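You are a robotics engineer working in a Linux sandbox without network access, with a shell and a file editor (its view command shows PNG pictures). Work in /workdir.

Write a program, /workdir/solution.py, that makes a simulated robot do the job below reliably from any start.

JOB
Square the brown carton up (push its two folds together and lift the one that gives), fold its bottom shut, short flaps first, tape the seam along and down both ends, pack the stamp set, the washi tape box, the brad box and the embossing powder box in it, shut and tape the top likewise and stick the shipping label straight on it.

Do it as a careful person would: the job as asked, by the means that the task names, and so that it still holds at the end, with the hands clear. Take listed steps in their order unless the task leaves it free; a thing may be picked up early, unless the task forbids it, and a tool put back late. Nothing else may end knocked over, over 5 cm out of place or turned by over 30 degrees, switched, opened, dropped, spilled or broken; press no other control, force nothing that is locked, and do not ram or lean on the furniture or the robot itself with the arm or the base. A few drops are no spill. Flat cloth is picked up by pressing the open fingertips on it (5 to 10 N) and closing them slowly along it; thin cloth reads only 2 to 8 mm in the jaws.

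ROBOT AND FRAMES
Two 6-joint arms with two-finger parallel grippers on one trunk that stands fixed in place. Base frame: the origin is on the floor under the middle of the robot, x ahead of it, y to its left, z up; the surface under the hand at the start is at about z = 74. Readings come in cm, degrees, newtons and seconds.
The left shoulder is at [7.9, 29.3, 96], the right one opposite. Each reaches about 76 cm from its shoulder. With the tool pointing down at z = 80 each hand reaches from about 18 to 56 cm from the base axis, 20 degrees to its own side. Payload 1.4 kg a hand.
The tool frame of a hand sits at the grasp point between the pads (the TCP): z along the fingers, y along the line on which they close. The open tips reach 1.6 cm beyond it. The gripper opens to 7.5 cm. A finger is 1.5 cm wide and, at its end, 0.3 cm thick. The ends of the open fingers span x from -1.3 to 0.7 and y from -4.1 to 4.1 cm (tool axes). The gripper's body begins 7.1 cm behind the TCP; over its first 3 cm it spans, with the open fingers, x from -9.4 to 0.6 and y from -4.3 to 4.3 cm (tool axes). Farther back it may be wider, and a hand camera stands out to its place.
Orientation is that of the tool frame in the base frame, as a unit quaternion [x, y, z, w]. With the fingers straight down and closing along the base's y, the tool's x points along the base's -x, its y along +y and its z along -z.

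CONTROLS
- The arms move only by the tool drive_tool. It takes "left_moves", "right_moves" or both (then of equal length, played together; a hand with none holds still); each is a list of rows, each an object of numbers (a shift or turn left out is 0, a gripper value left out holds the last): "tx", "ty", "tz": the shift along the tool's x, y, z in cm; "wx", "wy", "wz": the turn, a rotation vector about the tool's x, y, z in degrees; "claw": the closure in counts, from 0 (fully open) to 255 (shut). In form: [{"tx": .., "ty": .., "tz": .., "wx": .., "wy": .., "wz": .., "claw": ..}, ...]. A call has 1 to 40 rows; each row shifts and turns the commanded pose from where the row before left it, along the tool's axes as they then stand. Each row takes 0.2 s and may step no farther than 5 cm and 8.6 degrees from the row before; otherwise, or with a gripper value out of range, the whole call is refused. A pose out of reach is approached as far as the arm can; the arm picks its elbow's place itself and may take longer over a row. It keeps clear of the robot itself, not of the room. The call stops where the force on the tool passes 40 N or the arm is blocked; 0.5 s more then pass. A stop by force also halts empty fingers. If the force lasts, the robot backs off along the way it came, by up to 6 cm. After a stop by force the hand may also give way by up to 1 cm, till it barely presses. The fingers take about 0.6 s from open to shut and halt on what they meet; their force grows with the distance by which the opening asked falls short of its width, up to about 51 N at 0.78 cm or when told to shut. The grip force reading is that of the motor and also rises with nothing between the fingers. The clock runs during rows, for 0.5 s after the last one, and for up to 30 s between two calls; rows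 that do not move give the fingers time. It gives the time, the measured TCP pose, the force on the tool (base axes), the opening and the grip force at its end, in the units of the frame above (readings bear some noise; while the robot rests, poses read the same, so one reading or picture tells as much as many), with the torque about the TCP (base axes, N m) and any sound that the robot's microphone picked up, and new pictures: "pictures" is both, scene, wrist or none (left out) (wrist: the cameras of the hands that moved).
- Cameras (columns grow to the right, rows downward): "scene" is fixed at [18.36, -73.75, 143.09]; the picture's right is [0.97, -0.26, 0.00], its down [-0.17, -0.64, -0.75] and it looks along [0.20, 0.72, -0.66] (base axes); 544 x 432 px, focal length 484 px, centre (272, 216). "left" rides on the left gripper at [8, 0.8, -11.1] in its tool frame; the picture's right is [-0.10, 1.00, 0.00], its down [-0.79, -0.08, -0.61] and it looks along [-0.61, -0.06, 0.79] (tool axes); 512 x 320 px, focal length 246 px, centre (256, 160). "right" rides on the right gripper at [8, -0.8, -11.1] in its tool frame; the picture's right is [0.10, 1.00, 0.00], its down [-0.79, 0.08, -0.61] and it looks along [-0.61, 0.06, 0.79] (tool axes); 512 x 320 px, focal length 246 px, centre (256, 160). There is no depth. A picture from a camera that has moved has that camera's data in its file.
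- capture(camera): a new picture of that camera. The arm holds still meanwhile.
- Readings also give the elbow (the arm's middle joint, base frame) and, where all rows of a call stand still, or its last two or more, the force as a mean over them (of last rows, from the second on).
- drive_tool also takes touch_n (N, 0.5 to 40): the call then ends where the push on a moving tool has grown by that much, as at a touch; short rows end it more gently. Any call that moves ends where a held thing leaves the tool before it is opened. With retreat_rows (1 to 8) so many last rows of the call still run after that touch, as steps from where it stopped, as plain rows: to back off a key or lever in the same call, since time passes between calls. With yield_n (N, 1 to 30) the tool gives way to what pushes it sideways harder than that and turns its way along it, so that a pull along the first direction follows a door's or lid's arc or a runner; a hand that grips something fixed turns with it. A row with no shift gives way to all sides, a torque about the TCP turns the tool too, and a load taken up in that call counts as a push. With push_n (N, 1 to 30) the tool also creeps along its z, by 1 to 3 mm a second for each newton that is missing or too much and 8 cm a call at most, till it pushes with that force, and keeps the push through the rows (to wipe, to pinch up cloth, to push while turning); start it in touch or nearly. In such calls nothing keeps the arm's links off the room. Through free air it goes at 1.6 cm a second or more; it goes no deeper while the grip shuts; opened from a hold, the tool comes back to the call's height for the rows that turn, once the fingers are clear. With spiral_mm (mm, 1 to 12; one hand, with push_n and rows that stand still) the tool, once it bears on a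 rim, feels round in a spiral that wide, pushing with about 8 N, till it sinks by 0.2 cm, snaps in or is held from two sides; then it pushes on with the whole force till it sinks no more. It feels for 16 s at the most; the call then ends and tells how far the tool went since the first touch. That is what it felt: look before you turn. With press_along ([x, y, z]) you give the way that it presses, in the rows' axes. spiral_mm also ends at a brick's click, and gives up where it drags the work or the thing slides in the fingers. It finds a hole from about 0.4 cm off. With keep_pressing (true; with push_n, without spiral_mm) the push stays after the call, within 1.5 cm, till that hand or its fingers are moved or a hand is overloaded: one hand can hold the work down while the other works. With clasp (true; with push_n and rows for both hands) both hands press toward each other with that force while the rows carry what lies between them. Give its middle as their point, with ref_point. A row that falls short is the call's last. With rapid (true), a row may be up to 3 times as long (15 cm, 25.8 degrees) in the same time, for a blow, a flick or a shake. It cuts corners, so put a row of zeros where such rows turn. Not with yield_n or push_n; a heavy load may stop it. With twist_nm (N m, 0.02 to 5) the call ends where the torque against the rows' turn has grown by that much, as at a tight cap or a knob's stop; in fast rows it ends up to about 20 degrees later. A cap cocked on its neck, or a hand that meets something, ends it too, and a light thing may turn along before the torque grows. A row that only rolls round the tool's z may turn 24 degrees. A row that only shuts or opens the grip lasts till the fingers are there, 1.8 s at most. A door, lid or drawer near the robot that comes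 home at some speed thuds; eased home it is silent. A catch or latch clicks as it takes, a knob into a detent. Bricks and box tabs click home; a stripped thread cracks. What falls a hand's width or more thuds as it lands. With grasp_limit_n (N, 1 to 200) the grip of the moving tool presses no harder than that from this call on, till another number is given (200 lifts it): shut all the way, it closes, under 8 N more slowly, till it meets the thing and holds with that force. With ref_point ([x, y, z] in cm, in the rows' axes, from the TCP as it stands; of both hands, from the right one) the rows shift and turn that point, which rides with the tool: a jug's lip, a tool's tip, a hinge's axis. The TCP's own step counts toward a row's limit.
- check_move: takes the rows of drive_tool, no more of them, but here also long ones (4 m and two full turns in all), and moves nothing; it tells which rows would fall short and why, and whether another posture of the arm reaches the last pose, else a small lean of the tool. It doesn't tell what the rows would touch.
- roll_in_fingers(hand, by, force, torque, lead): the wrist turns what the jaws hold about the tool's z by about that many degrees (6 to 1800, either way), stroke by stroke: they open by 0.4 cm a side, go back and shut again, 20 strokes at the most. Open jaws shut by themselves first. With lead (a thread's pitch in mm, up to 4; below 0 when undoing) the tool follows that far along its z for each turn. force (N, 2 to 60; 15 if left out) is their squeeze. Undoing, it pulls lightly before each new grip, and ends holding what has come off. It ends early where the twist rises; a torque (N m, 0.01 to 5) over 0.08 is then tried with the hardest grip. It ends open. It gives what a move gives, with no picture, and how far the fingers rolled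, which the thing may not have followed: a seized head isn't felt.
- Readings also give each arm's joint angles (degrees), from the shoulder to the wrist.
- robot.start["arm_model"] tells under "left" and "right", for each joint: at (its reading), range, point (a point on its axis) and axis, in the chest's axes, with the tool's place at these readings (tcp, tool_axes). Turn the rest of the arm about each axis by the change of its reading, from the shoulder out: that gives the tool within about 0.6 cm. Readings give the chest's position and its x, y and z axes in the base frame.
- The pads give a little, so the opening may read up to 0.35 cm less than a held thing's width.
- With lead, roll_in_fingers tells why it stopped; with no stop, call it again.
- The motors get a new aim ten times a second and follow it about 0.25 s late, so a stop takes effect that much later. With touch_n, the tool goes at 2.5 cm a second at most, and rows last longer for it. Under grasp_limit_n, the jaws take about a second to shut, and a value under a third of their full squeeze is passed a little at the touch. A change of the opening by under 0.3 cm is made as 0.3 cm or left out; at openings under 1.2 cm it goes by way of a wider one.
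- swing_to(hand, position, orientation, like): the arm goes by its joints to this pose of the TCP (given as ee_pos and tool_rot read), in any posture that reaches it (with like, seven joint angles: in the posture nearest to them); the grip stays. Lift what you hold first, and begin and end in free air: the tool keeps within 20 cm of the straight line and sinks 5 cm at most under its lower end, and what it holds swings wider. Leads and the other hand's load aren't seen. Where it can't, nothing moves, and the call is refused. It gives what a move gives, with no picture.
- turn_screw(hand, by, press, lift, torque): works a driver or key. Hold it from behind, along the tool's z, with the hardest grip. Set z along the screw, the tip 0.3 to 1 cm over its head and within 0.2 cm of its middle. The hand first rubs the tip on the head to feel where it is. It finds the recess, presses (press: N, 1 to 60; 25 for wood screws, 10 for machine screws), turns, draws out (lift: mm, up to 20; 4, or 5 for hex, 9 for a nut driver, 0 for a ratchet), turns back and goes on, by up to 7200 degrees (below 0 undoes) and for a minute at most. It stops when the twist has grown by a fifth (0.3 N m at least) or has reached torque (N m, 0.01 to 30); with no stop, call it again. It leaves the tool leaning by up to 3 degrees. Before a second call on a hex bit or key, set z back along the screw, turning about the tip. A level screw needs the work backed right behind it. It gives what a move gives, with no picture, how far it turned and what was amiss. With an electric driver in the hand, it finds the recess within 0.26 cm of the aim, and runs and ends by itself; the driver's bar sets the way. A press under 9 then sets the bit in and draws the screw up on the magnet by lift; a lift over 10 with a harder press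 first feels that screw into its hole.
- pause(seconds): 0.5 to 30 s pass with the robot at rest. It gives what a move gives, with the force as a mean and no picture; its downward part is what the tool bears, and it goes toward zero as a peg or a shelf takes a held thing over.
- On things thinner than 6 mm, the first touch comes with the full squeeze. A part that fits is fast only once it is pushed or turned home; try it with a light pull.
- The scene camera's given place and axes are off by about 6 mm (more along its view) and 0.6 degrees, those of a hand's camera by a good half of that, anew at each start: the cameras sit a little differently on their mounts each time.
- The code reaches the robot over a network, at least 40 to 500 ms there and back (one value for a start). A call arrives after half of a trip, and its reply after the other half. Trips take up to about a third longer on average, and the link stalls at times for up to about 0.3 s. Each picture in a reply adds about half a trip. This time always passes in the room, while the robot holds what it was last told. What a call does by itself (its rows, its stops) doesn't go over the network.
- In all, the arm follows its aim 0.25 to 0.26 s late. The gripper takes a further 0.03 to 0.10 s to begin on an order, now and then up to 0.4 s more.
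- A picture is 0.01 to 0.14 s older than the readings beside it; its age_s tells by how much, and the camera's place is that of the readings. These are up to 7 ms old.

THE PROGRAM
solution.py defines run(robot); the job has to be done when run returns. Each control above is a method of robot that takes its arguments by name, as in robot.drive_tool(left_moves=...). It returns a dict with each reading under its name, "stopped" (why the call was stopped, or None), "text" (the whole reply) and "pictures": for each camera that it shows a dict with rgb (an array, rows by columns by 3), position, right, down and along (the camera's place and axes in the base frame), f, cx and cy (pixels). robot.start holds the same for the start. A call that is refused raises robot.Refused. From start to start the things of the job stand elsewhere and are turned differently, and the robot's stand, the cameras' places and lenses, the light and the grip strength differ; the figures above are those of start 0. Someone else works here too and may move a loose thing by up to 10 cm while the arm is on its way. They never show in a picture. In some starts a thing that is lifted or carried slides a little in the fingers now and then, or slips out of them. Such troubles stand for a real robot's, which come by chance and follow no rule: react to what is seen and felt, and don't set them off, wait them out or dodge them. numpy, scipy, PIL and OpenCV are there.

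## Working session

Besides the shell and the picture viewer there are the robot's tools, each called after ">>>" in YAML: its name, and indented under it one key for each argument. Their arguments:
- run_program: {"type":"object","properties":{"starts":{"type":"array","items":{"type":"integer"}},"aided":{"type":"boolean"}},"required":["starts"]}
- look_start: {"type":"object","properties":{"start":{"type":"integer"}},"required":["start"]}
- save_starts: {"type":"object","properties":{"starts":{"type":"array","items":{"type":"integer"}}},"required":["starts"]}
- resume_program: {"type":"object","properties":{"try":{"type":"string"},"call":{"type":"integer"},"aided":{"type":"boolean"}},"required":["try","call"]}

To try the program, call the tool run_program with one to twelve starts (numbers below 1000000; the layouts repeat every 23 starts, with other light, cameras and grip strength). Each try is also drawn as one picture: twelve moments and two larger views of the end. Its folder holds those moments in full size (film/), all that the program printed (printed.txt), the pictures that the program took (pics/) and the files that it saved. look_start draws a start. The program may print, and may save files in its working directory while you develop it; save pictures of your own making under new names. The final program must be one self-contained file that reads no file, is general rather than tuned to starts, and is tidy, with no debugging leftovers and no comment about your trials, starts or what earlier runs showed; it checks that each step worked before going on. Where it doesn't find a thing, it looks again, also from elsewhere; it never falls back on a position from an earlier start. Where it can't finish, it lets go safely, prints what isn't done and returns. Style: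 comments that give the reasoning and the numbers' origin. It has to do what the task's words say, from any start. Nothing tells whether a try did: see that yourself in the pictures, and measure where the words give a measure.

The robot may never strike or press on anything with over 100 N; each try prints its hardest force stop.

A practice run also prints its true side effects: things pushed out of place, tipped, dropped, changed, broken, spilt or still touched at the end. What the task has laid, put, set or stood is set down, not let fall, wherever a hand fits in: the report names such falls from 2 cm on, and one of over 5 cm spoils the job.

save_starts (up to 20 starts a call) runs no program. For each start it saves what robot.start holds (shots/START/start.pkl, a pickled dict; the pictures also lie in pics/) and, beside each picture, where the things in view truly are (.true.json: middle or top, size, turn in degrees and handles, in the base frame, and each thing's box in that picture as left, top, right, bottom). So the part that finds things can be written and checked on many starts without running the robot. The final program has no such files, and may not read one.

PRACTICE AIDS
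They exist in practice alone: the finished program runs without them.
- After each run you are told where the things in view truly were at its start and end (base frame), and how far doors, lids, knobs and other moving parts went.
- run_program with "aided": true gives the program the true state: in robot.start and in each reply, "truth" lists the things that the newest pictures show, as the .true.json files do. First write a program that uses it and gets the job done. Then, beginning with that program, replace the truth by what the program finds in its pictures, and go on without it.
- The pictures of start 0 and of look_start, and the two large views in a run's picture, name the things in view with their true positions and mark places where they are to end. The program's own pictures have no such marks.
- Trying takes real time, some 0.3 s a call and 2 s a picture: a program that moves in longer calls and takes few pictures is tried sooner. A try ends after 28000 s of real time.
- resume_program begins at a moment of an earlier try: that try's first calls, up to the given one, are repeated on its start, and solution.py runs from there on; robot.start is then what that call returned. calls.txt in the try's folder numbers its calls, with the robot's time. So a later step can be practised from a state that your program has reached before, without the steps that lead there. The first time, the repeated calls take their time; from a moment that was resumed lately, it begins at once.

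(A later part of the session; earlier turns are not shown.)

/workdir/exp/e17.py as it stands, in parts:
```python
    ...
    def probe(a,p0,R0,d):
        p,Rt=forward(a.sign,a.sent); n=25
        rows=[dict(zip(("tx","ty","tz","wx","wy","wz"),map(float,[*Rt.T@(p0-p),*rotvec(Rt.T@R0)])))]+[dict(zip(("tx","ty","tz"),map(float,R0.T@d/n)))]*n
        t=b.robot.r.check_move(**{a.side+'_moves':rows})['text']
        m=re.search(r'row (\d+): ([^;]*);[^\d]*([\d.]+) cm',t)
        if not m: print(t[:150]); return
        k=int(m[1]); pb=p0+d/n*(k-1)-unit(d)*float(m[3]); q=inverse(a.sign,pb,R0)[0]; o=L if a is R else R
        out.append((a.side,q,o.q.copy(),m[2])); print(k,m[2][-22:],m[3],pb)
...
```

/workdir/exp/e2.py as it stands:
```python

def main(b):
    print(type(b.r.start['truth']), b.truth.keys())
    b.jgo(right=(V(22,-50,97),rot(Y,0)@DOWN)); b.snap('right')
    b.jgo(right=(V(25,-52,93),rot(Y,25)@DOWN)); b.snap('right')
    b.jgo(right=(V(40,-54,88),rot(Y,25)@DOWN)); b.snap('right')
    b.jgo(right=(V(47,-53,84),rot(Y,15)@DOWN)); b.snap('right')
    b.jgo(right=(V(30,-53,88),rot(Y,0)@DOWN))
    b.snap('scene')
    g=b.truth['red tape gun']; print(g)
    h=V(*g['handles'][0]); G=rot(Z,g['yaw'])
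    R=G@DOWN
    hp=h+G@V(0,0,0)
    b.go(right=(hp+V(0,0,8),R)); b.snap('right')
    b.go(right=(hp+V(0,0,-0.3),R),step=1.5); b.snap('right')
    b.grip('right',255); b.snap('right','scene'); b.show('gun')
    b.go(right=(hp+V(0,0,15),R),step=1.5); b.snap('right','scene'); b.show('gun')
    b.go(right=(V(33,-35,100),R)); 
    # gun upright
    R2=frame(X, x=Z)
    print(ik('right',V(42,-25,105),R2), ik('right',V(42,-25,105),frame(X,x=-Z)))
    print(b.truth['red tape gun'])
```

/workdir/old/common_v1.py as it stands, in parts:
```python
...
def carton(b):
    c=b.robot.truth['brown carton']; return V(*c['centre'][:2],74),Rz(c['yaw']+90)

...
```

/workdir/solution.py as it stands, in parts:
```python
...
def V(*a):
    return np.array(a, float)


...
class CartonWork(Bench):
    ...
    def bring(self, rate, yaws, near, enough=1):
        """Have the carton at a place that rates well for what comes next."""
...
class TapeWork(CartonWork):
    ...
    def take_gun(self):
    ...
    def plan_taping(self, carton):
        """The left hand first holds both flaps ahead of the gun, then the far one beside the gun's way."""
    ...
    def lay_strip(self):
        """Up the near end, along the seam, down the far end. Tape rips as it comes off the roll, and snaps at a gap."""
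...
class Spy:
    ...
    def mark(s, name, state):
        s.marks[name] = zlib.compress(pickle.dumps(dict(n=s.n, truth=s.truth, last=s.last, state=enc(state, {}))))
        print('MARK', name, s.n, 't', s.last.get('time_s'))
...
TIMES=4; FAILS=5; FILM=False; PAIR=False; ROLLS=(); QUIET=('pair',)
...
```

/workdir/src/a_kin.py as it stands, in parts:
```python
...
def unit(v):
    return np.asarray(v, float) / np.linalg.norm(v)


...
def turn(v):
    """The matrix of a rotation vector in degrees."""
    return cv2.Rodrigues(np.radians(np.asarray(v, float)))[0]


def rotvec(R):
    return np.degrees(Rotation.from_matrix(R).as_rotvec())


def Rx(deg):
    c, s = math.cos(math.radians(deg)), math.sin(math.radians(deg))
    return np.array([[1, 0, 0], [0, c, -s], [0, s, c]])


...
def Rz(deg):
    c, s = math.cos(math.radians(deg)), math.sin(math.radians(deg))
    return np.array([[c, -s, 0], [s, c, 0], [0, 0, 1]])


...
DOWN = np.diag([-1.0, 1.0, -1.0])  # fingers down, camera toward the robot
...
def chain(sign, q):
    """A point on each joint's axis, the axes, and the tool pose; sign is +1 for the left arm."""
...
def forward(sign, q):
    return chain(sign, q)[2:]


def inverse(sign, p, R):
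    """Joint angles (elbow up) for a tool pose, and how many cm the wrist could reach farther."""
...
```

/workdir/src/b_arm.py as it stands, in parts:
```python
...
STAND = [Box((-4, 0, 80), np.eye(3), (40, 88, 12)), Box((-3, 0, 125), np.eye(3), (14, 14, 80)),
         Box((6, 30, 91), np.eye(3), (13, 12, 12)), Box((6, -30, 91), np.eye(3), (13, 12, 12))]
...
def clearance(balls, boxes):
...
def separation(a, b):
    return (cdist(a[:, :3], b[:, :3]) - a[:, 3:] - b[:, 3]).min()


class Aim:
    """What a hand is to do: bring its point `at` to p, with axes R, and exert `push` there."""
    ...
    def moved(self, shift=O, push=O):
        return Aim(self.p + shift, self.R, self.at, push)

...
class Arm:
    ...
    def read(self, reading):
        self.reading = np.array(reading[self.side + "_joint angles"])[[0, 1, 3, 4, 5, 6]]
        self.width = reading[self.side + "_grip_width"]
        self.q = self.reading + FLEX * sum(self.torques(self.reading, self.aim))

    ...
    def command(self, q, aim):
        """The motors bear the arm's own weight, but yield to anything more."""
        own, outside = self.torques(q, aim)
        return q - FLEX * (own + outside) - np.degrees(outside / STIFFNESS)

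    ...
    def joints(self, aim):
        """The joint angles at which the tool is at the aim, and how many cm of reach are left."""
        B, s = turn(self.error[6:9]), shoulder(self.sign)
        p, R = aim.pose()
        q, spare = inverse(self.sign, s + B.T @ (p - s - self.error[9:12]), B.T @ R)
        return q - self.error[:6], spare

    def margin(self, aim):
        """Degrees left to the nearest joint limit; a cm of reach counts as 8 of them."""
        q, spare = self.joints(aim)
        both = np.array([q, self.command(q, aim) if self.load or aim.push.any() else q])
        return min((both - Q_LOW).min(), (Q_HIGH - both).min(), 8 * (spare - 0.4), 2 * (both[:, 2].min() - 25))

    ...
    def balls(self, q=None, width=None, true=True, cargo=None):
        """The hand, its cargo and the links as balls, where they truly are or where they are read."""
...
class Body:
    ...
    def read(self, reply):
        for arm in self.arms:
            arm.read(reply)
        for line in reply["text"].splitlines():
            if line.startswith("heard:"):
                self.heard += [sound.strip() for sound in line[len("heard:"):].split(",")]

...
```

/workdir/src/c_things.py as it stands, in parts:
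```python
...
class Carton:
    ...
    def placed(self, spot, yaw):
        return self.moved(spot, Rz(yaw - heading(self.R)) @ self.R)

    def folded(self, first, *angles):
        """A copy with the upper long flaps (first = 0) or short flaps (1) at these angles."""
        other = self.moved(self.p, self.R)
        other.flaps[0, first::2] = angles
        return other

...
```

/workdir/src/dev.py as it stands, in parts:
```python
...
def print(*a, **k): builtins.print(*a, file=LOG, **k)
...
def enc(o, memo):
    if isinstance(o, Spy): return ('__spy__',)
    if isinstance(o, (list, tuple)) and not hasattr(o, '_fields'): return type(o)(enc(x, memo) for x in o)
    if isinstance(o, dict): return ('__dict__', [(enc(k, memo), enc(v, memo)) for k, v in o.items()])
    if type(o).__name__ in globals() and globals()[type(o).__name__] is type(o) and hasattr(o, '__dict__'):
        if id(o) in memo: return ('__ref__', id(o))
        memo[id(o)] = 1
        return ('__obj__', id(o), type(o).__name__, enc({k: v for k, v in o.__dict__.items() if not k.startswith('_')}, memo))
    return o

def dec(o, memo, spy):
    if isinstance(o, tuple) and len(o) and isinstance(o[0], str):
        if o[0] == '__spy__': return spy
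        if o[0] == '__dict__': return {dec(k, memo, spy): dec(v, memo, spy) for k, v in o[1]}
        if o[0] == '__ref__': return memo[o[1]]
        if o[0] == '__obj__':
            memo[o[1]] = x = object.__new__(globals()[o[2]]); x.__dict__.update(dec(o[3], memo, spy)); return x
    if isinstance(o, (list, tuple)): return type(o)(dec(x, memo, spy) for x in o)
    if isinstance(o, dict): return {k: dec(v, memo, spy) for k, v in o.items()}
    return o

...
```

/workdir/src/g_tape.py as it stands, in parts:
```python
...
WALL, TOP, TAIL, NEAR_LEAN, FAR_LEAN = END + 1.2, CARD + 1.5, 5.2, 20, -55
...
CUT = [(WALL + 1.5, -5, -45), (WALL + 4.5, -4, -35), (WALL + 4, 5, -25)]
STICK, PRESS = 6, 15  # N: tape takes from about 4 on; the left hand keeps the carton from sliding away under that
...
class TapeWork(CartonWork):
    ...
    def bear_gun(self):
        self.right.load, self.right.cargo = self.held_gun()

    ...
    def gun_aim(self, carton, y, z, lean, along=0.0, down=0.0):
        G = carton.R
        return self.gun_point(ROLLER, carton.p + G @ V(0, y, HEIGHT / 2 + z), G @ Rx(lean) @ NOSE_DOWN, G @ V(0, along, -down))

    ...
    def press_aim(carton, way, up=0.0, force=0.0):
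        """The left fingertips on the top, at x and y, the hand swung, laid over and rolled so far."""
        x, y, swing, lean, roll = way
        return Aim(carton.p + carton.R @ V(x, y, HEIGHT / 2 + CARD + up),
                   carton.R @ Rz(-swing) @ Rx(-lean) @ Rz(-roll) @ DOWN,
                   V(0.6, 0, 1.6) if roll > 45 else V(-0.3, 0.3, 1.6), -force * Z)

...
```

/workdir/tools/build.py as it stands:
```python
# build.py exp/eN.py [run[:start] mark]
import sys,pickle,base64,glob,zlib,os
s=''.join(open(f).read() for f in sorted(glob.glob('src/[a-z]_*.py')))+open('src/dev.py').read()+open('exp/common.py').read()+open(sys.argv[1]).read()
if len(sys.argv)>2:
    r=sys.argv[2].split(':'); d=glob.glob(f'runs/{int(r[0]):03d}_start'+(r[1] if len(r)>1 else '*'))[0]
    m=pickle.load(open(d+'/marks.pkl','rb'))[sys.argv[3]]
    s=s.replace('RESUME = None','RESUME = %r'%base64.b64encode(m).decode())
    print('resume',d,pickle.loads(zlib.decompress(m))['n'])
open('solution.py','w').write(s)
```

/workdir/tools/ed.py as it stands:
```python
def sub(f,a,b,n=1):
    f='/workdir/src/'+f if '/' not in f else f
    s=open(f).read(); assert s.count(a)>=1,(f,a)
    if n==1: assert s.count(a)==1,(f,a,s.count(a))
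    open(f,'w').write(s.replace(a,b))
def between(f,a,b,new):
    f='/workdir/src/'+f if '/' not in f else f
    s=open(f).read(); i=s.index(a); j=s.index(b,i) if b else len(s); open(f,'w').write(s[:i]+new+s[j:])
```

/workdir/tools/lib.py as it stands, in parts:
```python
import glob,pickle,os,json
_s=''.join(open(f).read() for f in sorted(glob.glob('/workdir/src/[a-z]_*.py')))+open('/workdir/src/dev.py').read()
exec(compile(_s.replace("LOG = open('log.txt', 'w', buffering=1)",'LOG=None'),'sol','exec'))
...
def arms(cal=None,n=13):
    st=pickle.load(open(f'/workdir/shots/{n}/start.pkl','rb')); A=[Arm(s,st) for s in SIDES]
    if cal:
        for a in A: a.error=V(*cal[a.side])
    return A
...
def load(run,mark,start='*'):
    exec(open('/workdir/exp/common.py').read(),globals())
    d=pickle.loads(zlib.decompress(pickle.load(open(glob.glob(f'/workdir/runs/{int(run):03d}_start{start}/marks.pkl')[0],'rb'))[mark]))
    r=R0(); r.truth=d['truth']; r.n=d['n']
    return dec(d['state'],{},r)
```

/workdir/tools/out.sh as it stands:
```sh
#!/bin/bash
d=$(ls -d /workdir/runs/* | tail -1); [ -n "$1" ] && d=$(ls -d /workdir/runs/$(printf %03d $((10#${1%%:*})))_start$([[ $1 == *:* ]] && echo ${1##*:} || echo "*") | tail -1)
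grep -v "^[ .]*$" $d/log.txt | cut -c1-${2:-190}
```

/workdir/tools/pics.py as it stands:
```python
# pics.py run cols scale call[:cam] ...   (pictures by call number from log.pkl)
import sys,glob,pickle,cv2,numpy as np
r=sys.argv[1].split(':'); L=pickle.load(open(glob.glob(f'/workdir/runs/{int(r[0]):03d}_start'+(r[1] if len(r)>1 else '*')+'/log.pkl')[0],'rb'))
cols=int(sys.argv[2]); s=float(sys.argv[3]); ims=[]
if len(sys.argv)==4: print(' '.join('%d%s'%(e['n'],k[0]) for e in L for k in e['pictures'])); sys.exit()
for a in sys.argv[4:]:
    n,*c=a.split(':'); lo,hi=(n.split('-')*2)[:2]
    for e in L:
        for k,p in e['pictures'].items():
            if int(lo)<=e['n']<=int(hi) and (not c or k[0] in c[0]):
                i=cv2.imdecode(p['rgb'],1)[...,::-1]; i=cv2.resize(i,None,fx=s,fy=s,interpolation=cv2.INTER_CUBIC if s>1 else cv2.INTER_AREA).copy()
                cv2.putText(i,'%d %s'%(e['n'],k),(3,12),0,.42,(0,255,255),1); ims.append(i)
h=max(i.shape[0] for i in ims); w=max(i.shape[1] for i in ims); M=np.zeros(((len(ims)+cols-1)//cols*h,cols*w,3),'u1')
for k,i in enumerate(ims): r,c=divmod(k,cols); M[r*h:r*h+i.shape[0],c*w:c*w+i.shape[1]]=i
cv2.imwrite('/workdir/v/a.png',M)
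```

```bash
cd /workdir && grep -h "^WALL, TOP" runs/084*/solution.py runs/081*/solution.py runs/072*/solution.py; grep -h "roll\|>>" runs/084*/printed.txt | cut -c1-150 | head -12; echo; grep -n ">>\|watch\|gun\|Trying" runs/087_start15/log.txt | sed -n '/#2[4-9][0-9]/,$p' | cut -c1-170 | head -14
cat > exp/e1.py <<'E'
QUIET=('pair',); ROLLS=('scene','left'); TIMES=1
def main(b):
    b.bring(lambda carton: b.plan_taping(carton)[1], (35, 28, 42, 20), V(43, -18))
    b.take_gun(); b.robot.mark('gun',b)
    b.lay_strip()
E
python tools/build.py exp/e1.py 87:13 shut1
```

```text
WALL, TOP, TAIL, NEAR_LEAN, FAR_LEAN = END + 1.2, CARD + 1.5, 6, 20, -55
WALL, TOP, TAIL, NEAR_LEAN, FAR_LEAN = END + 1.2, CARD + 1.5, 6, 20, -55
WALL, TOP, TAIL, NEAR_LEAN, FAR_LEAN = END + 1.2, CARD + 1.5, 6, 20, -55
   >>#746 ['heard: rip']
#746 roll (-11.5 -6 20 4) [0.0 -12.2 -6.2] 
#747 roll (-12.2 -6 20 6.0) [0.1 -12.4 -5.6] 
   >>#748 ['heard: rip']
#748 roll (-12.2 -5.3 20 6.0 -1) [0.1 -12.4 -5.0] 
#749 roll (-12.2 -4.6 20 6.0 -1) [0.1 -12.4 -4.5] 
   >>#750 ['heard: snap, rip']
#750 roll (-12.2 -3.9 20 6.0 -1) [-0.0 -12.3 -3.9] 
   >>#751 ['heard: rip']
#751 roll (-12.2 -3.2 20 6.0 -1) [-0.0 -12.3 -3.3] 
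#752 roll (-12.2 -2.5 20 6.0 -1) [-0.0 -12.3 -2.7] 
#753 roll (-12.2 -1.8 20 6.0 -1) [-0.0 -12.3 -2.0] 

33:#256 watch C(43.7,-17.7,34.0 s90) 0.43 [51.0 96.0 54.0 93.0] true(44.5,-17.7,85.9,34.2) s90 b:95/98/53/53 t:-0/-0/-0/2
35:#285 watch C(43.6,-17.8,33.6 s90) 0.43 [51.0 96.0 54.0 93.0] true(44.5,-17.7,85.9,34.2) s90 b:95/98/53/53 t:-0/-0/-0/2
36:#285 gun -0.88 2.5 3 lateral error -0.21
37:Trying again: the tape does not take
38:#313 watch C(44.3,-17.5,33.7 s90) 0.38 [54.0 96.0 54.0 93.0] true(44.9,-17.4,85.9,34.0) s89 b:95/98/53/53 t:-0/-0/-1/2
40:#332 watch C(44.3,-17.5,33.4 s90) 0.39 [54.0 96.0 54.0 93.0] true(44.9,-17.4,85.9,34.0) s89 b:95/98/53/53 t:-0/-0/-1/2
41:#332 gun 0.88 2.3 3 lateral error 0.04
42:   >>#342 ['heard: rip']
43:   >>#343 ['heard: rip']
44:   >>#344 ['heard: rip']
45:   >>#347 ['heard: rip']
46:   >>#348 ['heard: rip']
47:   >>#349 ['heard: rip']
48:   >>#353 ['heard: rip']
resume runs/087_start13 260
```

>>> resume_program:
  try: "087_start13"
  call: 260
  aided: true

```text
start 13: the program ran to its end; ended at 620 s after 37 calls; force stops 0; side effects: tape gun is still touched; picture: runs/094_start13/film.png
truly, at the start (base frame, cm): brown carton middle [36.8, -6.3, 74.2], turned -91.0 degrees; stamp set middle [31.6, 10.8, 75.5], turned -42.0 degrees; brown carton inside top [32.6, -6.2, 81.3], turned -91.0 degrees; washi tape box middle [28.4, 20.3, 75.9], turned 1.0 degrees; brad box middle [46.5, 8.0, 75.2], turned 86.0 degrees; embossing powder box middle [46.3, 18.0, 75.7], turned 12.0 degrees; shipping label middle [56.2, 17.2, 81.5], turned -87.0 degrees; brown carton left bottom flap middle [28.9, -3.1, 74.8], turned to 0.0 degrees (shut 90.0, open 0.0); brown carton front bottom flap middle [28.4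, -6.1, 74.2], turned to 0.0 degrees (shut 90.0, open 0.0); brown carton back bottom flap middle [28.1, -20.1, 75.1], turned to 0.0 degrees (shut 90.0, open 0.0); brown carton left wall middle [36.9, -3.3, 74.8], turned to 2.0 degrees (shut 90.0, open 0.0); brown carton right bottom flap middle [28.4, -23.1, 74.4], turned to -0.0 degrees (shut 90.0, open 0.0); brown carton back wall middle [36.5, -20.3, 75.1], turned to 178.0 degrees (shut 90.0, open 0.0); brown carton right wall middle [36.4, -23.3, 74.4], turned to 2.0 degrees (shut 90.0, open 0.0); brown carton left top flap middle [44.9, -3.5, 74.8], turned to 0.0 degrees (shut 90.0, open 0.0); brown carton front top flap middle [45.2, -6.5, 74.2], turned to 0.0 degrees (shut 90.0, open 0.0)
truly, at the end (base frame, cm): brown carton middle [37.8, -21.9, 85.9], turned -56.0 degrees; stamp set middle [31.6, 10.8, 75.5], turned -42.0 degrees; washi tape box middle [28.4, 20.3, 75.9], turned 1.0 degrees; brad box middle [46.5, 8.0, 75.2], turned 86.0 degrees; embossing powder box middle [46.3, 18.0, 75.7], turned 12.0 degrees; shipping label middle [56.2, 17.2, 81.5], turned -87.0 degrees; red tape gun middle [40.3, -43.9, 90.3], turned 35.0 degrees; brown carton left bottom flap middle [40.0, -12.4, 90.0], turned to 96.0 degrees (shut 90.0, open 0.0); brown carton front bottom flap middle [40.1, -20.3, 92.9], turned to 53.0 degrees (shut 90.0, open 0.0); brown carton right wall middle [49.5, -26.2, 85.9], turned to 89.7 degrees (shut 90.0, open 0.0); brown carton left wall middle [38.0, -9.4, 85.9], turned to 89.7 degrees (shut 90.0, open 0.0); folded purple t-shirt middle [33.5, -71.7, 77.0], turned -88.0 degrees; brown carton right bottom flap middle [47.5, -23.3, 89.7], turned to 99.7 degrees (shut 90.0, open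 0.0); folded purple t-shirt middle [34.1, -71.3, 75.0], turned -91.0 degrees; brown carton back bottom flap middle [47.3, -15.4, 92.9], turned to 52.7 degrees (shut 90.0, open 0.0); brown carton right top flap middle [49.5, -26.3, 77.9], turned to -0.0 degrees (shut 90.0, open 0.0)
truly, parts that move: brown carton left bottom flap turns from 90 (shut) to 0 (open) degrees: 0 at the start, 0 to 158 on the way, 96 at the end; brown carton front bottom flap turns from 90 (shut) to 0 (open) degrees: 0 at the start, -3.5 to 90.6 on the way, 53 at the end; brown carton back bottom flap turns from 90 (shut) to 0 (open) degrees: 0 at the start, -5.7 to 90.7 on the way, 52.7 at the end; brown carton left wall turns from 90 (shut) to 0 (open) degrees: 2 at the start, 2 to 135 on the way, 89.7 at the end; brown carton right bottom flap turns from 90 (shut) to 0 (open) degrees: -0 at the start, -0 to 164 on the way, 99.7 at the end; brown carton back wall turns from 90 (shut) to 0 (open) degrees: 178 at the start, 45 to 178 on the way, 90.3 at the end; brown carton right wall turns from 90 (shut) to 0 (open) degrees: 2 at the start, 2 to 135 on the way, 89.7 at the end; brown carton left top flap turns from 90 (shut) to 0 (open) degrees: 0 at the start, 0 to 0.3 on the way, 0.3 at the end
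FAILED 5 icklingError: Can't pickle <class '<run_path>.Dev'>: import of module '<run_path>' failed
```

```bash
cd /workdir && tools/out.sh 94 170 | grep -v "^ *[~^]*$" | sed -n '/MARK gun/,$p' | head -20
```

```text
(no output)
```

```bash
cd /workdir && python - <<'E'
exec(open('tools/ed.py').read())
f='src/dev.py'
sub(f,"    if isinstance(o, Spy): return ('__spy__',)\n","    if isinstance(o, Spy): return ('__spy__',)\n    if isinstance(o, functools.partial): return ('__partial__', enc(o.func, memo), enc(o.args, memo))\n    if type(o).__name__ == 'method': return ('__method__', enc(o.__self__, memo), o.__name__)\n")
sub(f,"        if o[0] == '__spy__': return spy\n","        if o[0] == '__spy__': return spy\n        if o[0] == '__partial__': return functools.partial(dec(o[1], memo, spy), *dec(o[2], memo, spy))\n        if o[0] == '__method__': return getattr(dec(o[1], memo, spy), o[2])\n")
E
grep -h "roll\|>>" runs/072*/printed.txt | cut -c1-130 | head -60 | awk 'NR<=12 || NR>=42'
```

```text
#255 roll (-11.5 -6 20 4) [0.3 -12.0 -6.2] 
   >>#256 ['heard: rip, rip']
#256 roll (-12.0 -0.5 20 3.5 -1) [0.2 -12.1 -0.6] 
   >>#257 ['heard: rip']
#257 roll (-12.0 0.2 20 3 -0.5) [0.1 -11.6 0.8] 
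#258 roll (-12.0 0.8 20 3 -0.5) [-0.7 -8.7 1.9] 
   >>#259 ['heard: rip, rip']
#259 roll (-3.5 1.9 5 1 4.5) [-0.2 -2.7 1.7] 
   >>#263 ['heard: rip, rip, rip']
#263 roll (9.5 1.9 -55 1 3.5) [0.3 10.0 1.5] 
   >>#264 ['heard: rip']
#264 roll (10.0 1.6 -55 0.5 3) [0.3 10.3 1.4] 
```

```bash
cd /workdir && sed -n '/#353/,$p' runs/087_start15/log.txt | cut -c1-330 | grep -v "^ *[~^]*$" | head -14; sed -n 350,366p runs/087_start15/calls.txt | tr '\n' ';'; python tools/pics.py 87:15 3 1 | tr ' ' '\n' | tail -8 | tr '\n' ' '; python tools/pics.py 87:15 3 0.9 362-380
```

```text
   >>#353 ['heard: rip']
   >>#354 ['heard: rip']
   >>#355 ['heard: rip']
   >>#356 ['heard: rip']
   >>#359 ['heard: rip']
   >>#360 ['heard: rip']
   >>#361 ['right hand out of reach, approached as far as the arm can: row 7 (row 7: the arm would meet the other arm; short by 0.4 cm and 2.0 degrees)']
Trying again: a pose is out of reach
   >>#362 ['right hand out of reach, approached as far as the arm can: row 1 (row 1: the arm would meet the other arm; short by 2.8 cm and 4.0 degrees)']
Trying again: a pose is out of reach
   >>#363 ['right hand out of reach, approached as far as the arm can: row 1 (row 1: the arm would meet the other arm; short by 2.5 cm and 4.0 degrees)']
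 line 2416, in retry
    self.recover()
  File "solution.py", line 2532, in recover
350 706.0 s drive_tool;351 709.0 s drive_tool;352 712.4 s drive_tool;353 714.6 s drive_tool;354 716.6 s drive_tool;355 718.6 s drive_tool;356 720.8 s drive_tool;357 723.0 s drive_tool;358 725.6 s drive_tool;359 727.4 s drive_tool;360 729.4 s drive_tool;361 731.4 s drive_tool;362 732.2 s drive_tool;363 733.0 s drive_tool;364 733.0 s capture;365 733.2 s capture;366 733.3 s capture;316s 318r 329l 331l 332s 334s 335l 336r Traceback (most recent call last):
  File "/workdir/tools/pics.py", line 13, in <module>
    h=max(i.shape[0] for i in ims); w=max(i.shape[1] for i in ims); M=np.zeros(((len(ims)+cols-1)//cols*h,cols*w,3),'u1')
ValueError: max() iterable argument is empty
```

View /workdir/v/a.png

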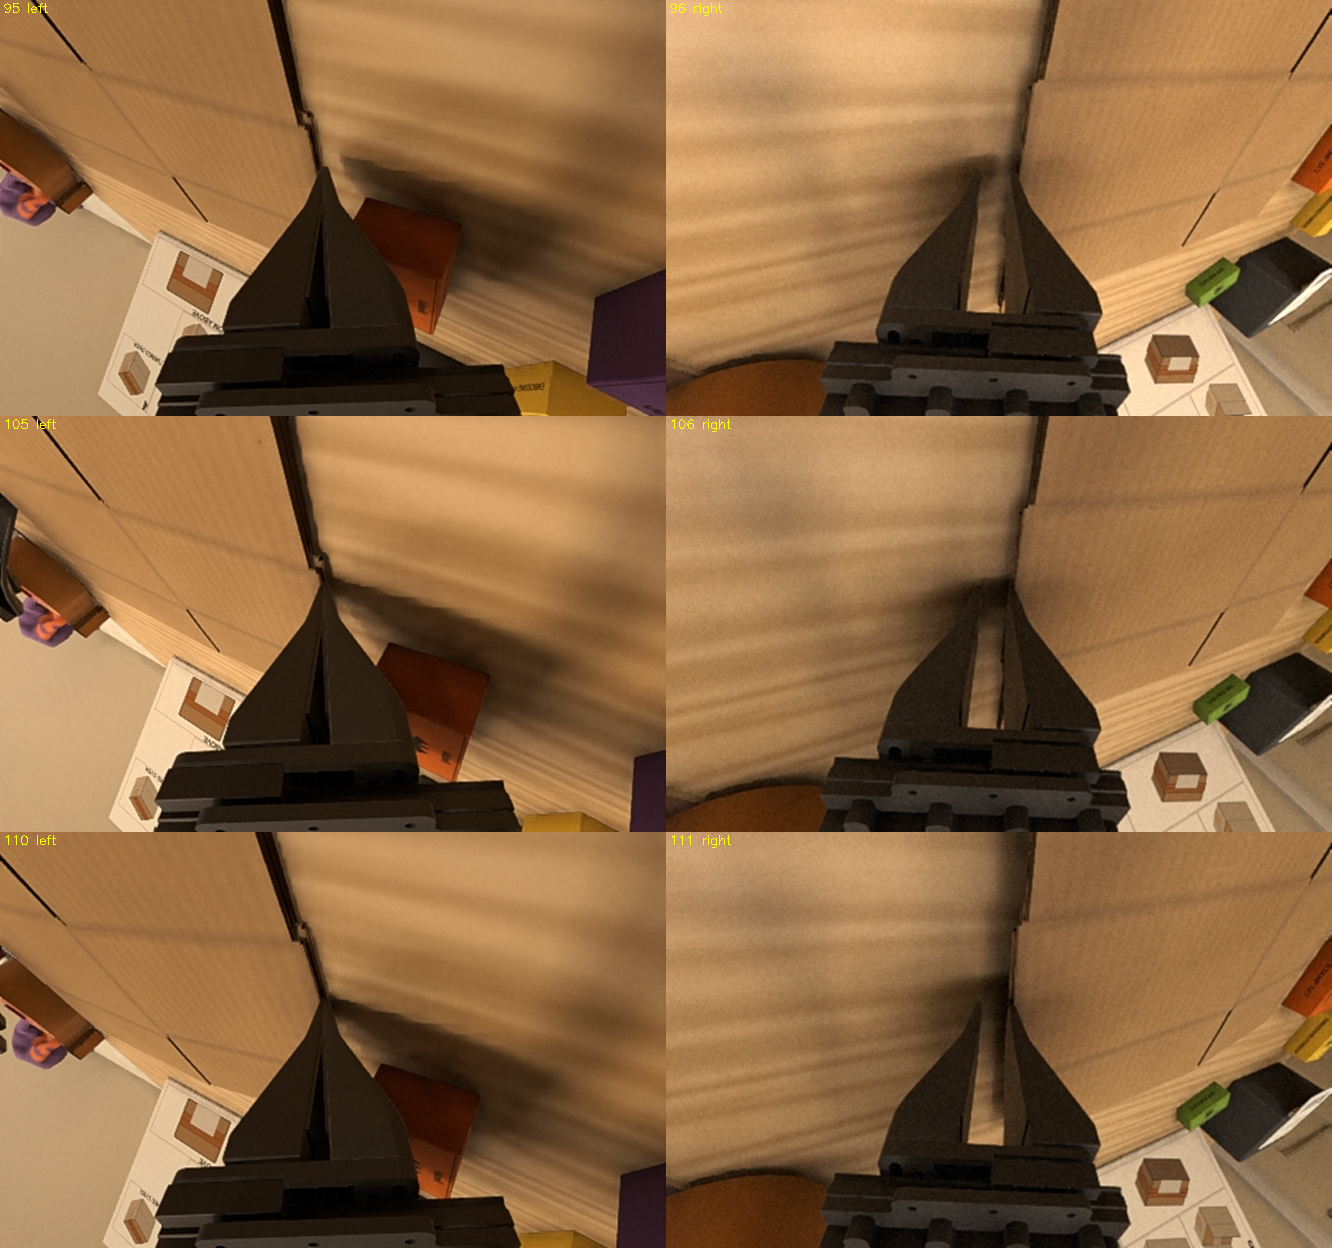

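```bash
cd /workdir && ls runs/087_start15/film | tail -2; python -c "
import cv2,glob
i=cv2.imread('runs/087_start15/film.png'); print(i.shape); h=i.shape[0]; cv2.imwrite('v/a.png',i[int(h*0.62):])"; tail -3 runs/087_start15/log.txt | cut -c1-200; ls runs/087_start15/pics | tail -3
```

```text
10_671s.png
11_733s.png
(1000, 1280, 3)
    raise Stopped(reply["stopped"] or "a pose is out of reach")
<run_path>.Stopped: a pose is out of reach

402_left.png
403_right.json
403_right.png
```

View /workdir/v/a.png

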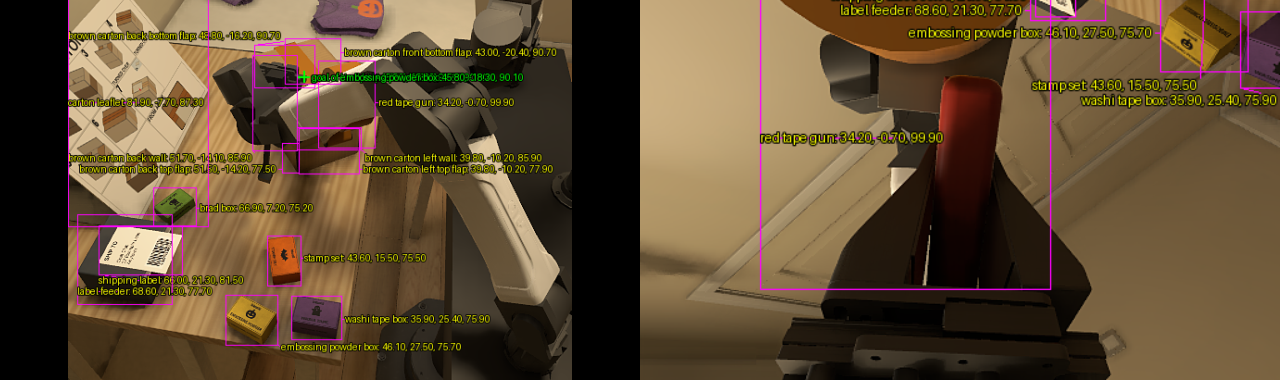

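```bash
cd /workdir && cat > /tmp/t1.py <<'E'
exec(open('/workdir/tools/lib.py').read())
b=load(87,'shut1',15); c=b.carton.placed((44.3,-17.5),33.4); b.carton=c
b.gun.p=None
ways,r=b.plan_taping(c); print(ways,r)
L,R=b.arms; shut=c.folded(0,90,90); b.bear_gun()
la=b.press_aim(shut,ways[1],0,PRESS); ql=L.joints(la)[0]
for key in [(9.5,TOP,-55,1,6),(WALL,-3,-55,-6,1),(WALL,-TAIL,-55,-6,1),*CUT,(WALL+2,-5.6,-55),(WALL+2,0,-45),(WALL+1,5,-25)]:
    a=b.gun_aim(shut,*key); qr=R.joints(a)[0]
    out=[]
    for q1,q2,true in ((ql,qr,True),(ql,qr,False),(L.command(ql,la),R.command(qr,a),False),(ql,R.command(qr,a),False)):
        A,B=L.balls(q1,0,true),R.balls(q2,2.1,true,cargo=np.zeros((0,4)))
        D=cdist(A[:,:3],B[:,:3])-A[:,3:]-B[:,3]; i,j=np.unravel_index(D.argmin(),D.shape); out.append('%.1f (%d,%d)'%(D.min(),i-len(A),j-len(B)))
    print(np.round(key,1),out,'gun %.1f'%separation(L.balls(ql,0),R.balls(qr,2.1)))
print(L.error,R.error)
E
python /tmp/t1.py; grep -l "meet the other" runs/*/printed.txt runs/*/log.txt | tr '\n' ' '
```

```text
((0, 6, 0, 40, 90), (5.6, 6, 40, 77, 90)) 2.7841851006215053
[  9.5   1.8 -55.    1.    6. ] ['5.0 (-8,-74)', '4.9 (-9,-74)', '4.5 (-9,-74)', '4.2 (-6,-166)'] gun 3.6
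[ 11.5  -3.  -55.   -6.    1. ] ['5.5 (-8,-73)', '5.4 (-8,-73)', '5.5 (-8,-75)', '6.1 (-8,-73)'] gun 3.7
[ 11.5  -5.2 -55.   -6.    1. ] ['6.2 (-8,-72)', '6.0 (-8,-72)', '6.0 (-8,-73)', '6.7 (-7,-73)'] gun 4.6
[ 13.  -5. -45.] ['5.9 (-8,-75)', '5.4 (-8,-74)', '4.5 (-9,-74)', '4.9 (-8,-74)'] gun 3.9
[ 16.  -4. -35.] ['5.2 (-8,-74)', '4.7 (-6,-166)', '5.4 (-7,-166)', '4.7 (-6,-166)'] gun 4.3
[ 15.6   5.  -25. ] ['9.9 (-6,-166)', '9.5 (-6,-170)', '13.9 (-8,-170)', '12.1 (-7,-170)'] gun 4.4
[ 13.6  -5.6 -55. ] ['5.6 (-8,-72)', '5.6 (-8,-72)', '4.6 (-6,-167)', '5.3 (-9,-73)'] gun 4.9
[ 13.6   0.  -45. ] ['4.6 (-8,-74)', '4.2 (-9,-74)', '5.3 (-11,-74)', '5.0 (-9,-74)'] gun 3.8
[ 12.5   5.  -25. ] ['11.8 (-5,-170)', '11.5 (-6,-170)', '16.2 (-7,-170)', '14.1 (-6,-170)'] gun 4.0
[ 0.07 -0.44  0.02  1.11 -0.51  2.61 -0.35 -0.39 -0.02  0.35  0.25 -0.29 -0.04  0.16  0.02 -0.25 -0.23  0.05] [-0.43 -0.71 -0.37  4.81 -0.72  0.2  -0.47 -0.23 -0.11  1.23 -0.24 -0.4  -0.14  0.22  0.01 -0.03 -0.06 -0.12]
runs/036_start13/printed.txt runs/052_start13/printed.txt runs/060_start13/printed.txt runs/069_start13/printed.txt runs/087_start15/log.txt 
```

```bash
cd /workdir && cat >> /tmp/t1.py <<'E'
print('---')
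qs={}
for a,f in ((L,'402_left'),(R,'403_right')):
    j=json.load(open(f'/workdir/runs/087_start15/pics/{f}.json')); k=j if 'position' in j else j['camera']
    C=np.column_stack([k[n] for n in ('right','down','along')]); s=a.sign
    M=np.column_stack([(-.1*s,1,0),(-.79,-.08*s,-.61),(-.61,-.06*s,.79)]); u,_,v=np.linalg.svd(C@M.T); Rt=u@v
    p=V(*k['position'])-Rt@V(8,.8*s,-11.1); qs[a]=inverse(s,p,Rt)[0]; print(a.side,p,qs[a],'\n',chain(s,qs[a])[0][2:5])
print(ql, R.joints(b.gun_aim(shut,WALL,-TAIL,-55))[0])
A,B=L.balls(qs[L],0,False),R.balls(qs[R],2.1,False,cargo=np.zeros((0,4)))
D=cdist(A[:,:3],B[:,:3])-A[:,3:]-B[:,3]; i,j=np.unravel_index(D.argmin(),D.shape); print(D.min(),i-len(A),j-len(B),A[i],B[j])
E
python /tmp/t1.py | sed -n '/---/,$p'; grep -h "meet the other" runs/{036,052,060,069}*/printed.txt | cut -c1-220
```

```text
---
left [46.01 -8.06 91.78] [ 29.03  40.26  92.71 -11.36  26.55 -30.97] 
 [[ 22.67  20.75 116.15]
 [ 41.92  10.06 103.83]
 [ 47.43   7.01  99.95]]
right [ 30.27   4.58 104.9 ] [ 75.23   1.37 122.34 -14.37 144.69 -25.26] 
 [[  6.67 -27.45 122.39]
 [ 12.72  -4.53 113.78]
 [ 14.5    2.22 111.33]]
[ 29.22  40.47  92.82 -12.37  26.55 -31.1 ] [ 78.85   9.08 127.05 -27.02 150.12 -36.39]
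4.499624227502497 -8 -74 [ 29.08  17.19 112.04   3.7 ] [ 23.4   11.44 110.68   0.  ]
   >>#57 ['right hand out of reach, approached as far as the arm can: row 9 (row 9: the arm would meet the other arm; short by 0.4 cm and 1.0 degrees)']
   >>#185 ['right hand out of reach, approached as far as the arm can: row 15 (row 15: the arm would meet the other arm; short by 0.3 cm and 0.0 degrees)']
10 uld meet the other arm 0.3 [36.  -7.5 92. ]
20 uld meet the other arm 1.1 [36.   3.7 92. ]
12 uld meet the other arm 1.0 [ 27.   -5.8 100. ]
20 uld meet the other arm 1.2 [ 38.    3.6 105. ]
15 uld meet the other arm 1.6 [36.  -2.8 92. ]
24 uld meet the other arm 1.2 [36.   8.4 92. ]
23 uld meet the other arm 1.2 [ 38.    7.2 105. ]
19 uld meet the other arm 0.7 [36.   2.9 92. ]
15 uld meet the other arm 0.3 [ 27.   -1.5 100. ]
25 uld meet the other arm 0.5 [ 38.   10.3 105. ]
   >>#273 ['right hand out of reach, approached as far as the arm can: row 3 (row 3: the arm would meet the other arm; short by 0.6 cm and 1.0 degrees)']
```

```bash
cd /workdir && cat > /tmp/t2.py <<'E'
exec(open('/workdir/tools/lib.py').read())
b=load(87,'shut1',15); L,R=b.arms; L.error=np.zeros(18); R.error=np.zeros(18); rng=np.random.default_rng(0); S=[]; none=np.zeros((0,4))
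def rnd(s): return turn(rng.normal(size=3)*s)
while len(S)<700:
    c=b.carton.placed((rng.uniform(38,50),rng.uniform(-26,-8)),rng.uniform(15,45)).folded(0,90,90); kind=len(S)%3
    if kind==0:
        la=b.press_aim(c,(5.6,rng.uniform(4,9),rng.uniform(10,60),rng.uniform(50,80),rng.choice([90,15])),rng.uniform(-3,3))
        ra=b.gun_aim(c,rng.uniform(0,16),rng.uniform(-6,4),rng.uniform(-65,-20)); w=(0,2.1)
    else:
        p=c.p+rng.normal(size=3)*3+V(0,6,0)
        la=Aim(p,Rx(-25)@rnd(25)@Rz(rng.uniform(-110,110))@DOWN); ra=Aim(p+rng.normal(size=3)*V(6,6,4)-V(0,6,0),Rx(15)@rnd(25)@Rz(rng.uniform(-110,110))@DOWN); w=tuple(rng.choice([0,0,2,7],2))
    if min(L.margin(la),R.margin(ra))<8: continue
    ql,qr=L.joints(la)[0],R.joints(ra)[0]; A,B=L.balls(ql,w[0],False,none),R.balls(qr,w[1],False,none)
    D=cdist(A[:,:3],B[:,:3])-A[:,3:]-B[:,3]; i,j=np.unravel_index(D.argmin(),D.shape)
    if not 0<D.min()<7 or min(clearance(A,STAND),clearance(B,STAND))<2: continue
    d=unit(B[j,:3]-A[i,:3]); away=ra.moved(8*d)
    if R.margin(away)<3 or separation(A,R.balls(R.joints(away)[0],w[1],False,none))<D.min()+4: continue
    S.append([np.round(ql,2).tolist(),np.round(qr,2).tolist(),np.round(d,3).tolist(),[float(x) for x in w]])
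open('/workdir/exp/e2.py','w').write('S=%r\n'%S+'''
def main(b):
    out=[]
    def rows(P,w):
        r=[dict(zip(("tx","ty","tz","wx","wy","wz"),map(float,[*Q.T@(p-o),*rotvec(Q.T@R)]))) for (o,Q),(p,R) in zip(P,P[1:])]
        r[0]['claw']=round(255*(1-w/7.5)); return r
    L,R=b.arms
    for ql,qr,d,w in S:
        pl,pr=forward(1,V(*ql)),forward(-1,V(*qr)); l0,r0=forward(1,L.sent),forward(-1,R.sent)
        mid=forward(-1,(R.sent+V(*qr))/2); far=(pr[0]+8*V(*d),pr[1]); lm=forward(1,(L.sent+V(*ql))/2)
        try: t=b.robot.r.check_move(left_moves=rows([l0,lm,pl,pl,pl],w[0]),right_moves=rows([r0,r0,mid,far,pr],w[1]))['text']
        except Exception as e: t='EXC '+str(e)
        out.append((ql,qr,d,w,t))
    pickle.dump(out,open('probe.pkl','wb'))
''')
E
python /tmp/t2.py && python tools/build.py exp/e2.py
```

```text
(no output)
```

>>> run_program:
  starts: [13]
  aided: true

```text
start 13: the program ran to its end; ended at 170 s after 700 calls; force stops 0; side effects: none; picture: runs/095_start13/film.png
truly, at the start (base frame, cm): brown carton middle [36.8, -6.3, 74.2], turned -91.0 degrees; stamp set middle [31.6, 10.8, 75.5], turned -42.0 degrees; brown carton inside top [32.6, -6.2, 81.3], turned -91.0 degrees; washi tape box middle [28.4, 20.3, 75.9], turned 1.0 degrees; brad box middle [46.5, 8.0, 75.2], turned 86.0 degrees; embossing powder box middle [46.3, 18.0, 75.7], turned 12.0 degrees; shipping label middle [56.2, 17.2, 81.5], turned -87.0 degrees; brown carton left bottom flap middle [28.9, -3.1, 74.8], turned to 0.0 degrees (shut 90.0, open 0.0); brown carton front bottom flap middle [28.4, -6.1, 74.2], turned to 0.0 degrees (shut 90.0, open 0.0); brown carton back bottom flap middle [28.1, -20.1, 75.1], turned to 0.0 degrees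 (shut 90.0, open 0.0); brown carton left wall middle [36.9, -3.3, 74.8], turned to 2.0 degrees (shut 90.0, open 0.0); brown carton right bottom flap middle [28.4, -23.1, 74.4], turned to -0.0 degrees (shut 90.0, open 0.0); brown carton back wall middle [36.5, -20.3, 75.1], turned to 178.0 degrees (shut 90.0, open 0.0); brown carton right wall middle [36.4, -23.3, 74.4], turned to 2.0 degrees (shut 90.0, open 0.0); brown carton left top flap middle [44.9, -3.5, 74.8], turned to 0.0 degrees (shut 90.0, open 0.0); brown carton front top flap middle [45.2, -6.5, 74.2], turned to 0.0 degrees (shut 90.0, open 0.0)
truly, at the end (base frame, cm): brown carton middle [36.8, -6.3, 74.2], turned -91.0 degrees; stamp set middle [31.6, 10.8, 75.5], turned -42.0 degrees; brown carton inside top [32.6, -6.2, 81.3], turned -91.0 degrees; washi tape box middle [28.4, 20.3, 75.9], turned 1.0 degrees; brad box middle [46.5, 8.0, 75.2], turned 86.0 degrees; embossing powder box middle [46.3, 18.0, 75.7], turned 12.0 degrees; shipping label middle [56.2, 17.2, 81.5], turned -87.0 degrees; brown carton left bottom flap middle [28.9, -3.1, 74.8], turned to 0.0 degrees (shut 90.0, open 0.0); brown carton front bottom flap middle [28.4, -6.1, 74.2], turned to 0.0 degrees (shut 90.0, open 0.0); brown carton back bottom flap middle [28.1, -20.1, 75.1], turned to 0.0 degrees (shut 90.0, open 0.0); brown carton left wall middle [36.9, -3.3, 74.8], turned to 2.0 degrees (shut 90.0, open 0.0); brown carton right bottom flap middle [28.4, -23.1, 74.4], turned to -0.0 degrees (shut 90.0, open 0.0); brown carton back wall middle [36.5, -20.3, 75.1], turned to 178.0 degrees (shut 90.0, open 0.0); brown carton right wall middle [36.4, -23.3, 74.4], turned to 2.0 degrees (shut 90.0, open 0.0); brown carton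 left top flap middle [44.9, -3.5, 74.8], turned to 0.0 degrees (shut 90.0, open 0.0); brown carton front top flap middle [45.2, -6.5, 74.2], turned to 0.0 degrees (shut 90.0, open 0.0)
truly, parts that move: brown carton left bottom flap turns from 90 (shut) to 0 (open) degrees: 0 at the start, 0 to 0 on the way, 0 at the end; brown carton front bottom flap turns from 90 (shut) to 0 (open) degrees: 0 at the start, 0 to 0 on the way, 0 at the end; brown carton back bottom flap turns from 90 (shut) to 0 (open) degrees: 0 at the start, 0 to 0 on the way, 0 at the end; brown carton left wall turns from 90 (shut) to 0 (open) degrees: 2 at the start, 2 to 2 on the way, 2 at the end; brown carton right bottom flap turns from 90 (shut) to 0 (open) degrees: -0 at the start, -0 to -0 on the way, -0 at the end; brown carton back wall turns from 90 (shut) to 0 (open) degrees: 178 at the start, 178 to 178 on the way, 178 at the end; brown carton right wall turns from 90 (shut) to 0 (open) degrees: 2 at the start, 2 to 2 on the way, 2 at the end; brown carton left top flap turns from 90 (shut) to 0 (open) degrees: 0 at the start, 0 to 0 on the way, 0 at the end
```

```bash
cd /workdir && python - <<'E'
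import pickle,glob,collections,re
P=pickle.load(open(sorted(glob.glob('runs/*/probe.pkl'))[-1],'rb'))
c=collections.Counter(re.sub(r'\d+\.\d+','#',p[4])[:260] for p in P)
for t,n in c.most_common(8): print(n,repr(t))
E
```

```text
515 'every row is in reach'
22 'left hand would fall short: row 2 (row 2: the arm would meet the other arm; short by # cm and # degrees; another posture of the arm reaches the last pose)\nright hand would fall short: row 2 (row 2: the arm would meet the other arm; short by # cm and # degrees;'
17 'left hand would fall short: row 2 (row 2: the arm would meet the other arm; short by # cm and # degrees; no clear posture reaches the last pose from here; it does with the tool turned by [-#, #, -#] degrees about the base axes)'
16 'left hand would fall short: row 2 (row 2: the arm would meet the other arm; short by # cm and # degrees; another posture of the arm reaches the last pose)'
16 'left hand would fall short: row 2 (row 2: the arm would meet the other arm; short by # cm and # degrees; no clear posture reaches the last pose from here; it does with the tool turned by [-#, #, -#] degrees about the base axes)\nright hand would fall short: row'
14 'left hand would fall short: row 2 (row 2: the arm would meet the other arm; short by # cm and # degrees; no clear posture reaches the last pose from here; it does with the tool turned by [-#, -#, -#] degrees about the base axes)\nright hand would fall short: ro'
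13 'right hand would fall short: row 4 (row 4: the arm would meet the other arm; short by # cm and # degrees; another posture of the arm reaches the last pose)'
6 'left hand would fall short: row 2 (row 2: the arm would meet the other arm; short by # cm and # degrees; no clear posture reaches the last pose from here; it does with the tool turned by [-#, -#, -#] degrees about the base axes)'
```

```bash
cd /workdir && cat > /tmp/t3.py <<'E'
exec(open('/workdir/tools/lib.py').read())
import re,collections
L,R=arms(); none=np.zeros((0,4)); P=pickle.load(open(sorted(glob.glob('/workdir/runs/*/probe.pkl'))[-1],'rb'))
def part(i,n,w):
    k=i-n
    if k>=-14: return 'upper' if k<-10 else 'fore%d'%(k+10) if k<-3 else 'wrist'
    if k>=-19: return 'cam'
    if k>=-23: return 'motor'
    if k>=-43: return 'rail'
    return 'tip' if i<28 else 'finger'
ok=collections.defaultdict(list); bad=collections.defaultdict(list)
for ql,qr,d,w,t in P:
    A,B=L.balls(V(*ql),w[0],False,none),R.balls(V(*qr),w[1],False,none)
    D=cdist(A[:,:3],B[:,:3])-A[:,3:]-B[:,3]; i,j=np.unravel_index(D.argmin(),D.shape); key=tuple(sorted((part(i,len(A),w[0]),part(j,len(B),w[1]))))
    if t.startswith('every'): ok[key].append(D.min())
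    else:
        m=re.match(r'right hand would fall short: row 4 \(row 4: the arm would meet the other arm; short by ([\d.]+)',t)
        if m: bad[key].append((round(D.min(),1),float(m[1])))
for k in sorted(set(ok)|set(bad)): print(k,'ok n=%d min'%len(ok[k]),np.sort(ok[k])[:4].round(1),'BAD',sorted(bad[k])[::-1][:7]) if bad[k] or len(ok[k])>12 else 0
E
python /tmp/t3.py | sed 's/np.float64//g'
```

```text
('cam', 'cam') ok n=14 min [0.8 1.4 1.9 2.5] BAD []
('cam', 'finger') ok n=23 min [0.2 0.2 0.5 0.8] BAD []
('cam', 'rail') ok n=28 min [0.  0.6 0.9 1.1] BAD []
('cam', 'tip') ok n=14 min [1.9 3.4 3.8 4. ] BAD []
('cam', 'wrist') ok n=16 min [0.3 0.9 1.6 1.8] BAD []
('finger', 'finger') ok n=31 min [0.4 0.7 0.8 1.1] BAD []
('finger', 'fore1') ok n=7 min [3.  3.3 4.4 5.1] BAD [((6.1), 1.3), ((4.3), 1.3), ((3.7), 0.7), ((2.8), 5.1), ((2.6), 1.7), ((1.9), 3.7), ((1.6), 7.3)]
('finger', 'fore2') ok n=16 min [0.4 1.9 3.7 4.8] BAD [((4.4), 4.2), ((1.9), 3.2)]
('finger', 'fore3') ok n=23 min [0.7 1.  1.  1.4] BAD [((1.8), 0.4)]
('finger', 'fore4') ok n=14 min [0.8 1.1 1.1 1.4] BAD [((2.3), 1.4), ((1.3), 1.8)]
('finger', 'rail') ok n=35 min [0.  0.2 0.3 0.6] BAD []
('finger', 'tip') ok n=71 min [0.4 0.5 0.7 0.7] BAD []
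('finger', 'upper') ok n=1 min [6.9] BAD [((3.5), 0.9), ((0.8), 0.4)]
('fore4', 'rail') ok n=0 min [] BAD [((0.8), 1.9)]
('fore4', 'tip') ok n=4 min [4.  5.3 6.5 6.7] BAD [((5.3), 1.4), ((2.0), 1.4), ((1.2), 3.6), ((0.6), 4.4), ((0.4), 7.7)]
('fore5', 'tip') ok n=8 min [0.8 3.2 3.7 5.6] BAD [((2.2), 0.8)]
('fore6', 'tip') ok n=7 min [3.7 4.5 4.6 5.5] BAD [((0.5), 2.2)]
('motor', 'tip') ok n=3 min [0.8 2.4 5. ] BAD [((0.8), 1.1)]
('rail', 'tip') ok n=82 min [0.  0.2 0.6 0.6] BAD []
('tip', 'tip') ok n=86 min [0.5 0.6 0.9 1. ] BAD []
('upper', 'wrist') ok n=0 min [] BAD [((0.1), 2.0)]
```

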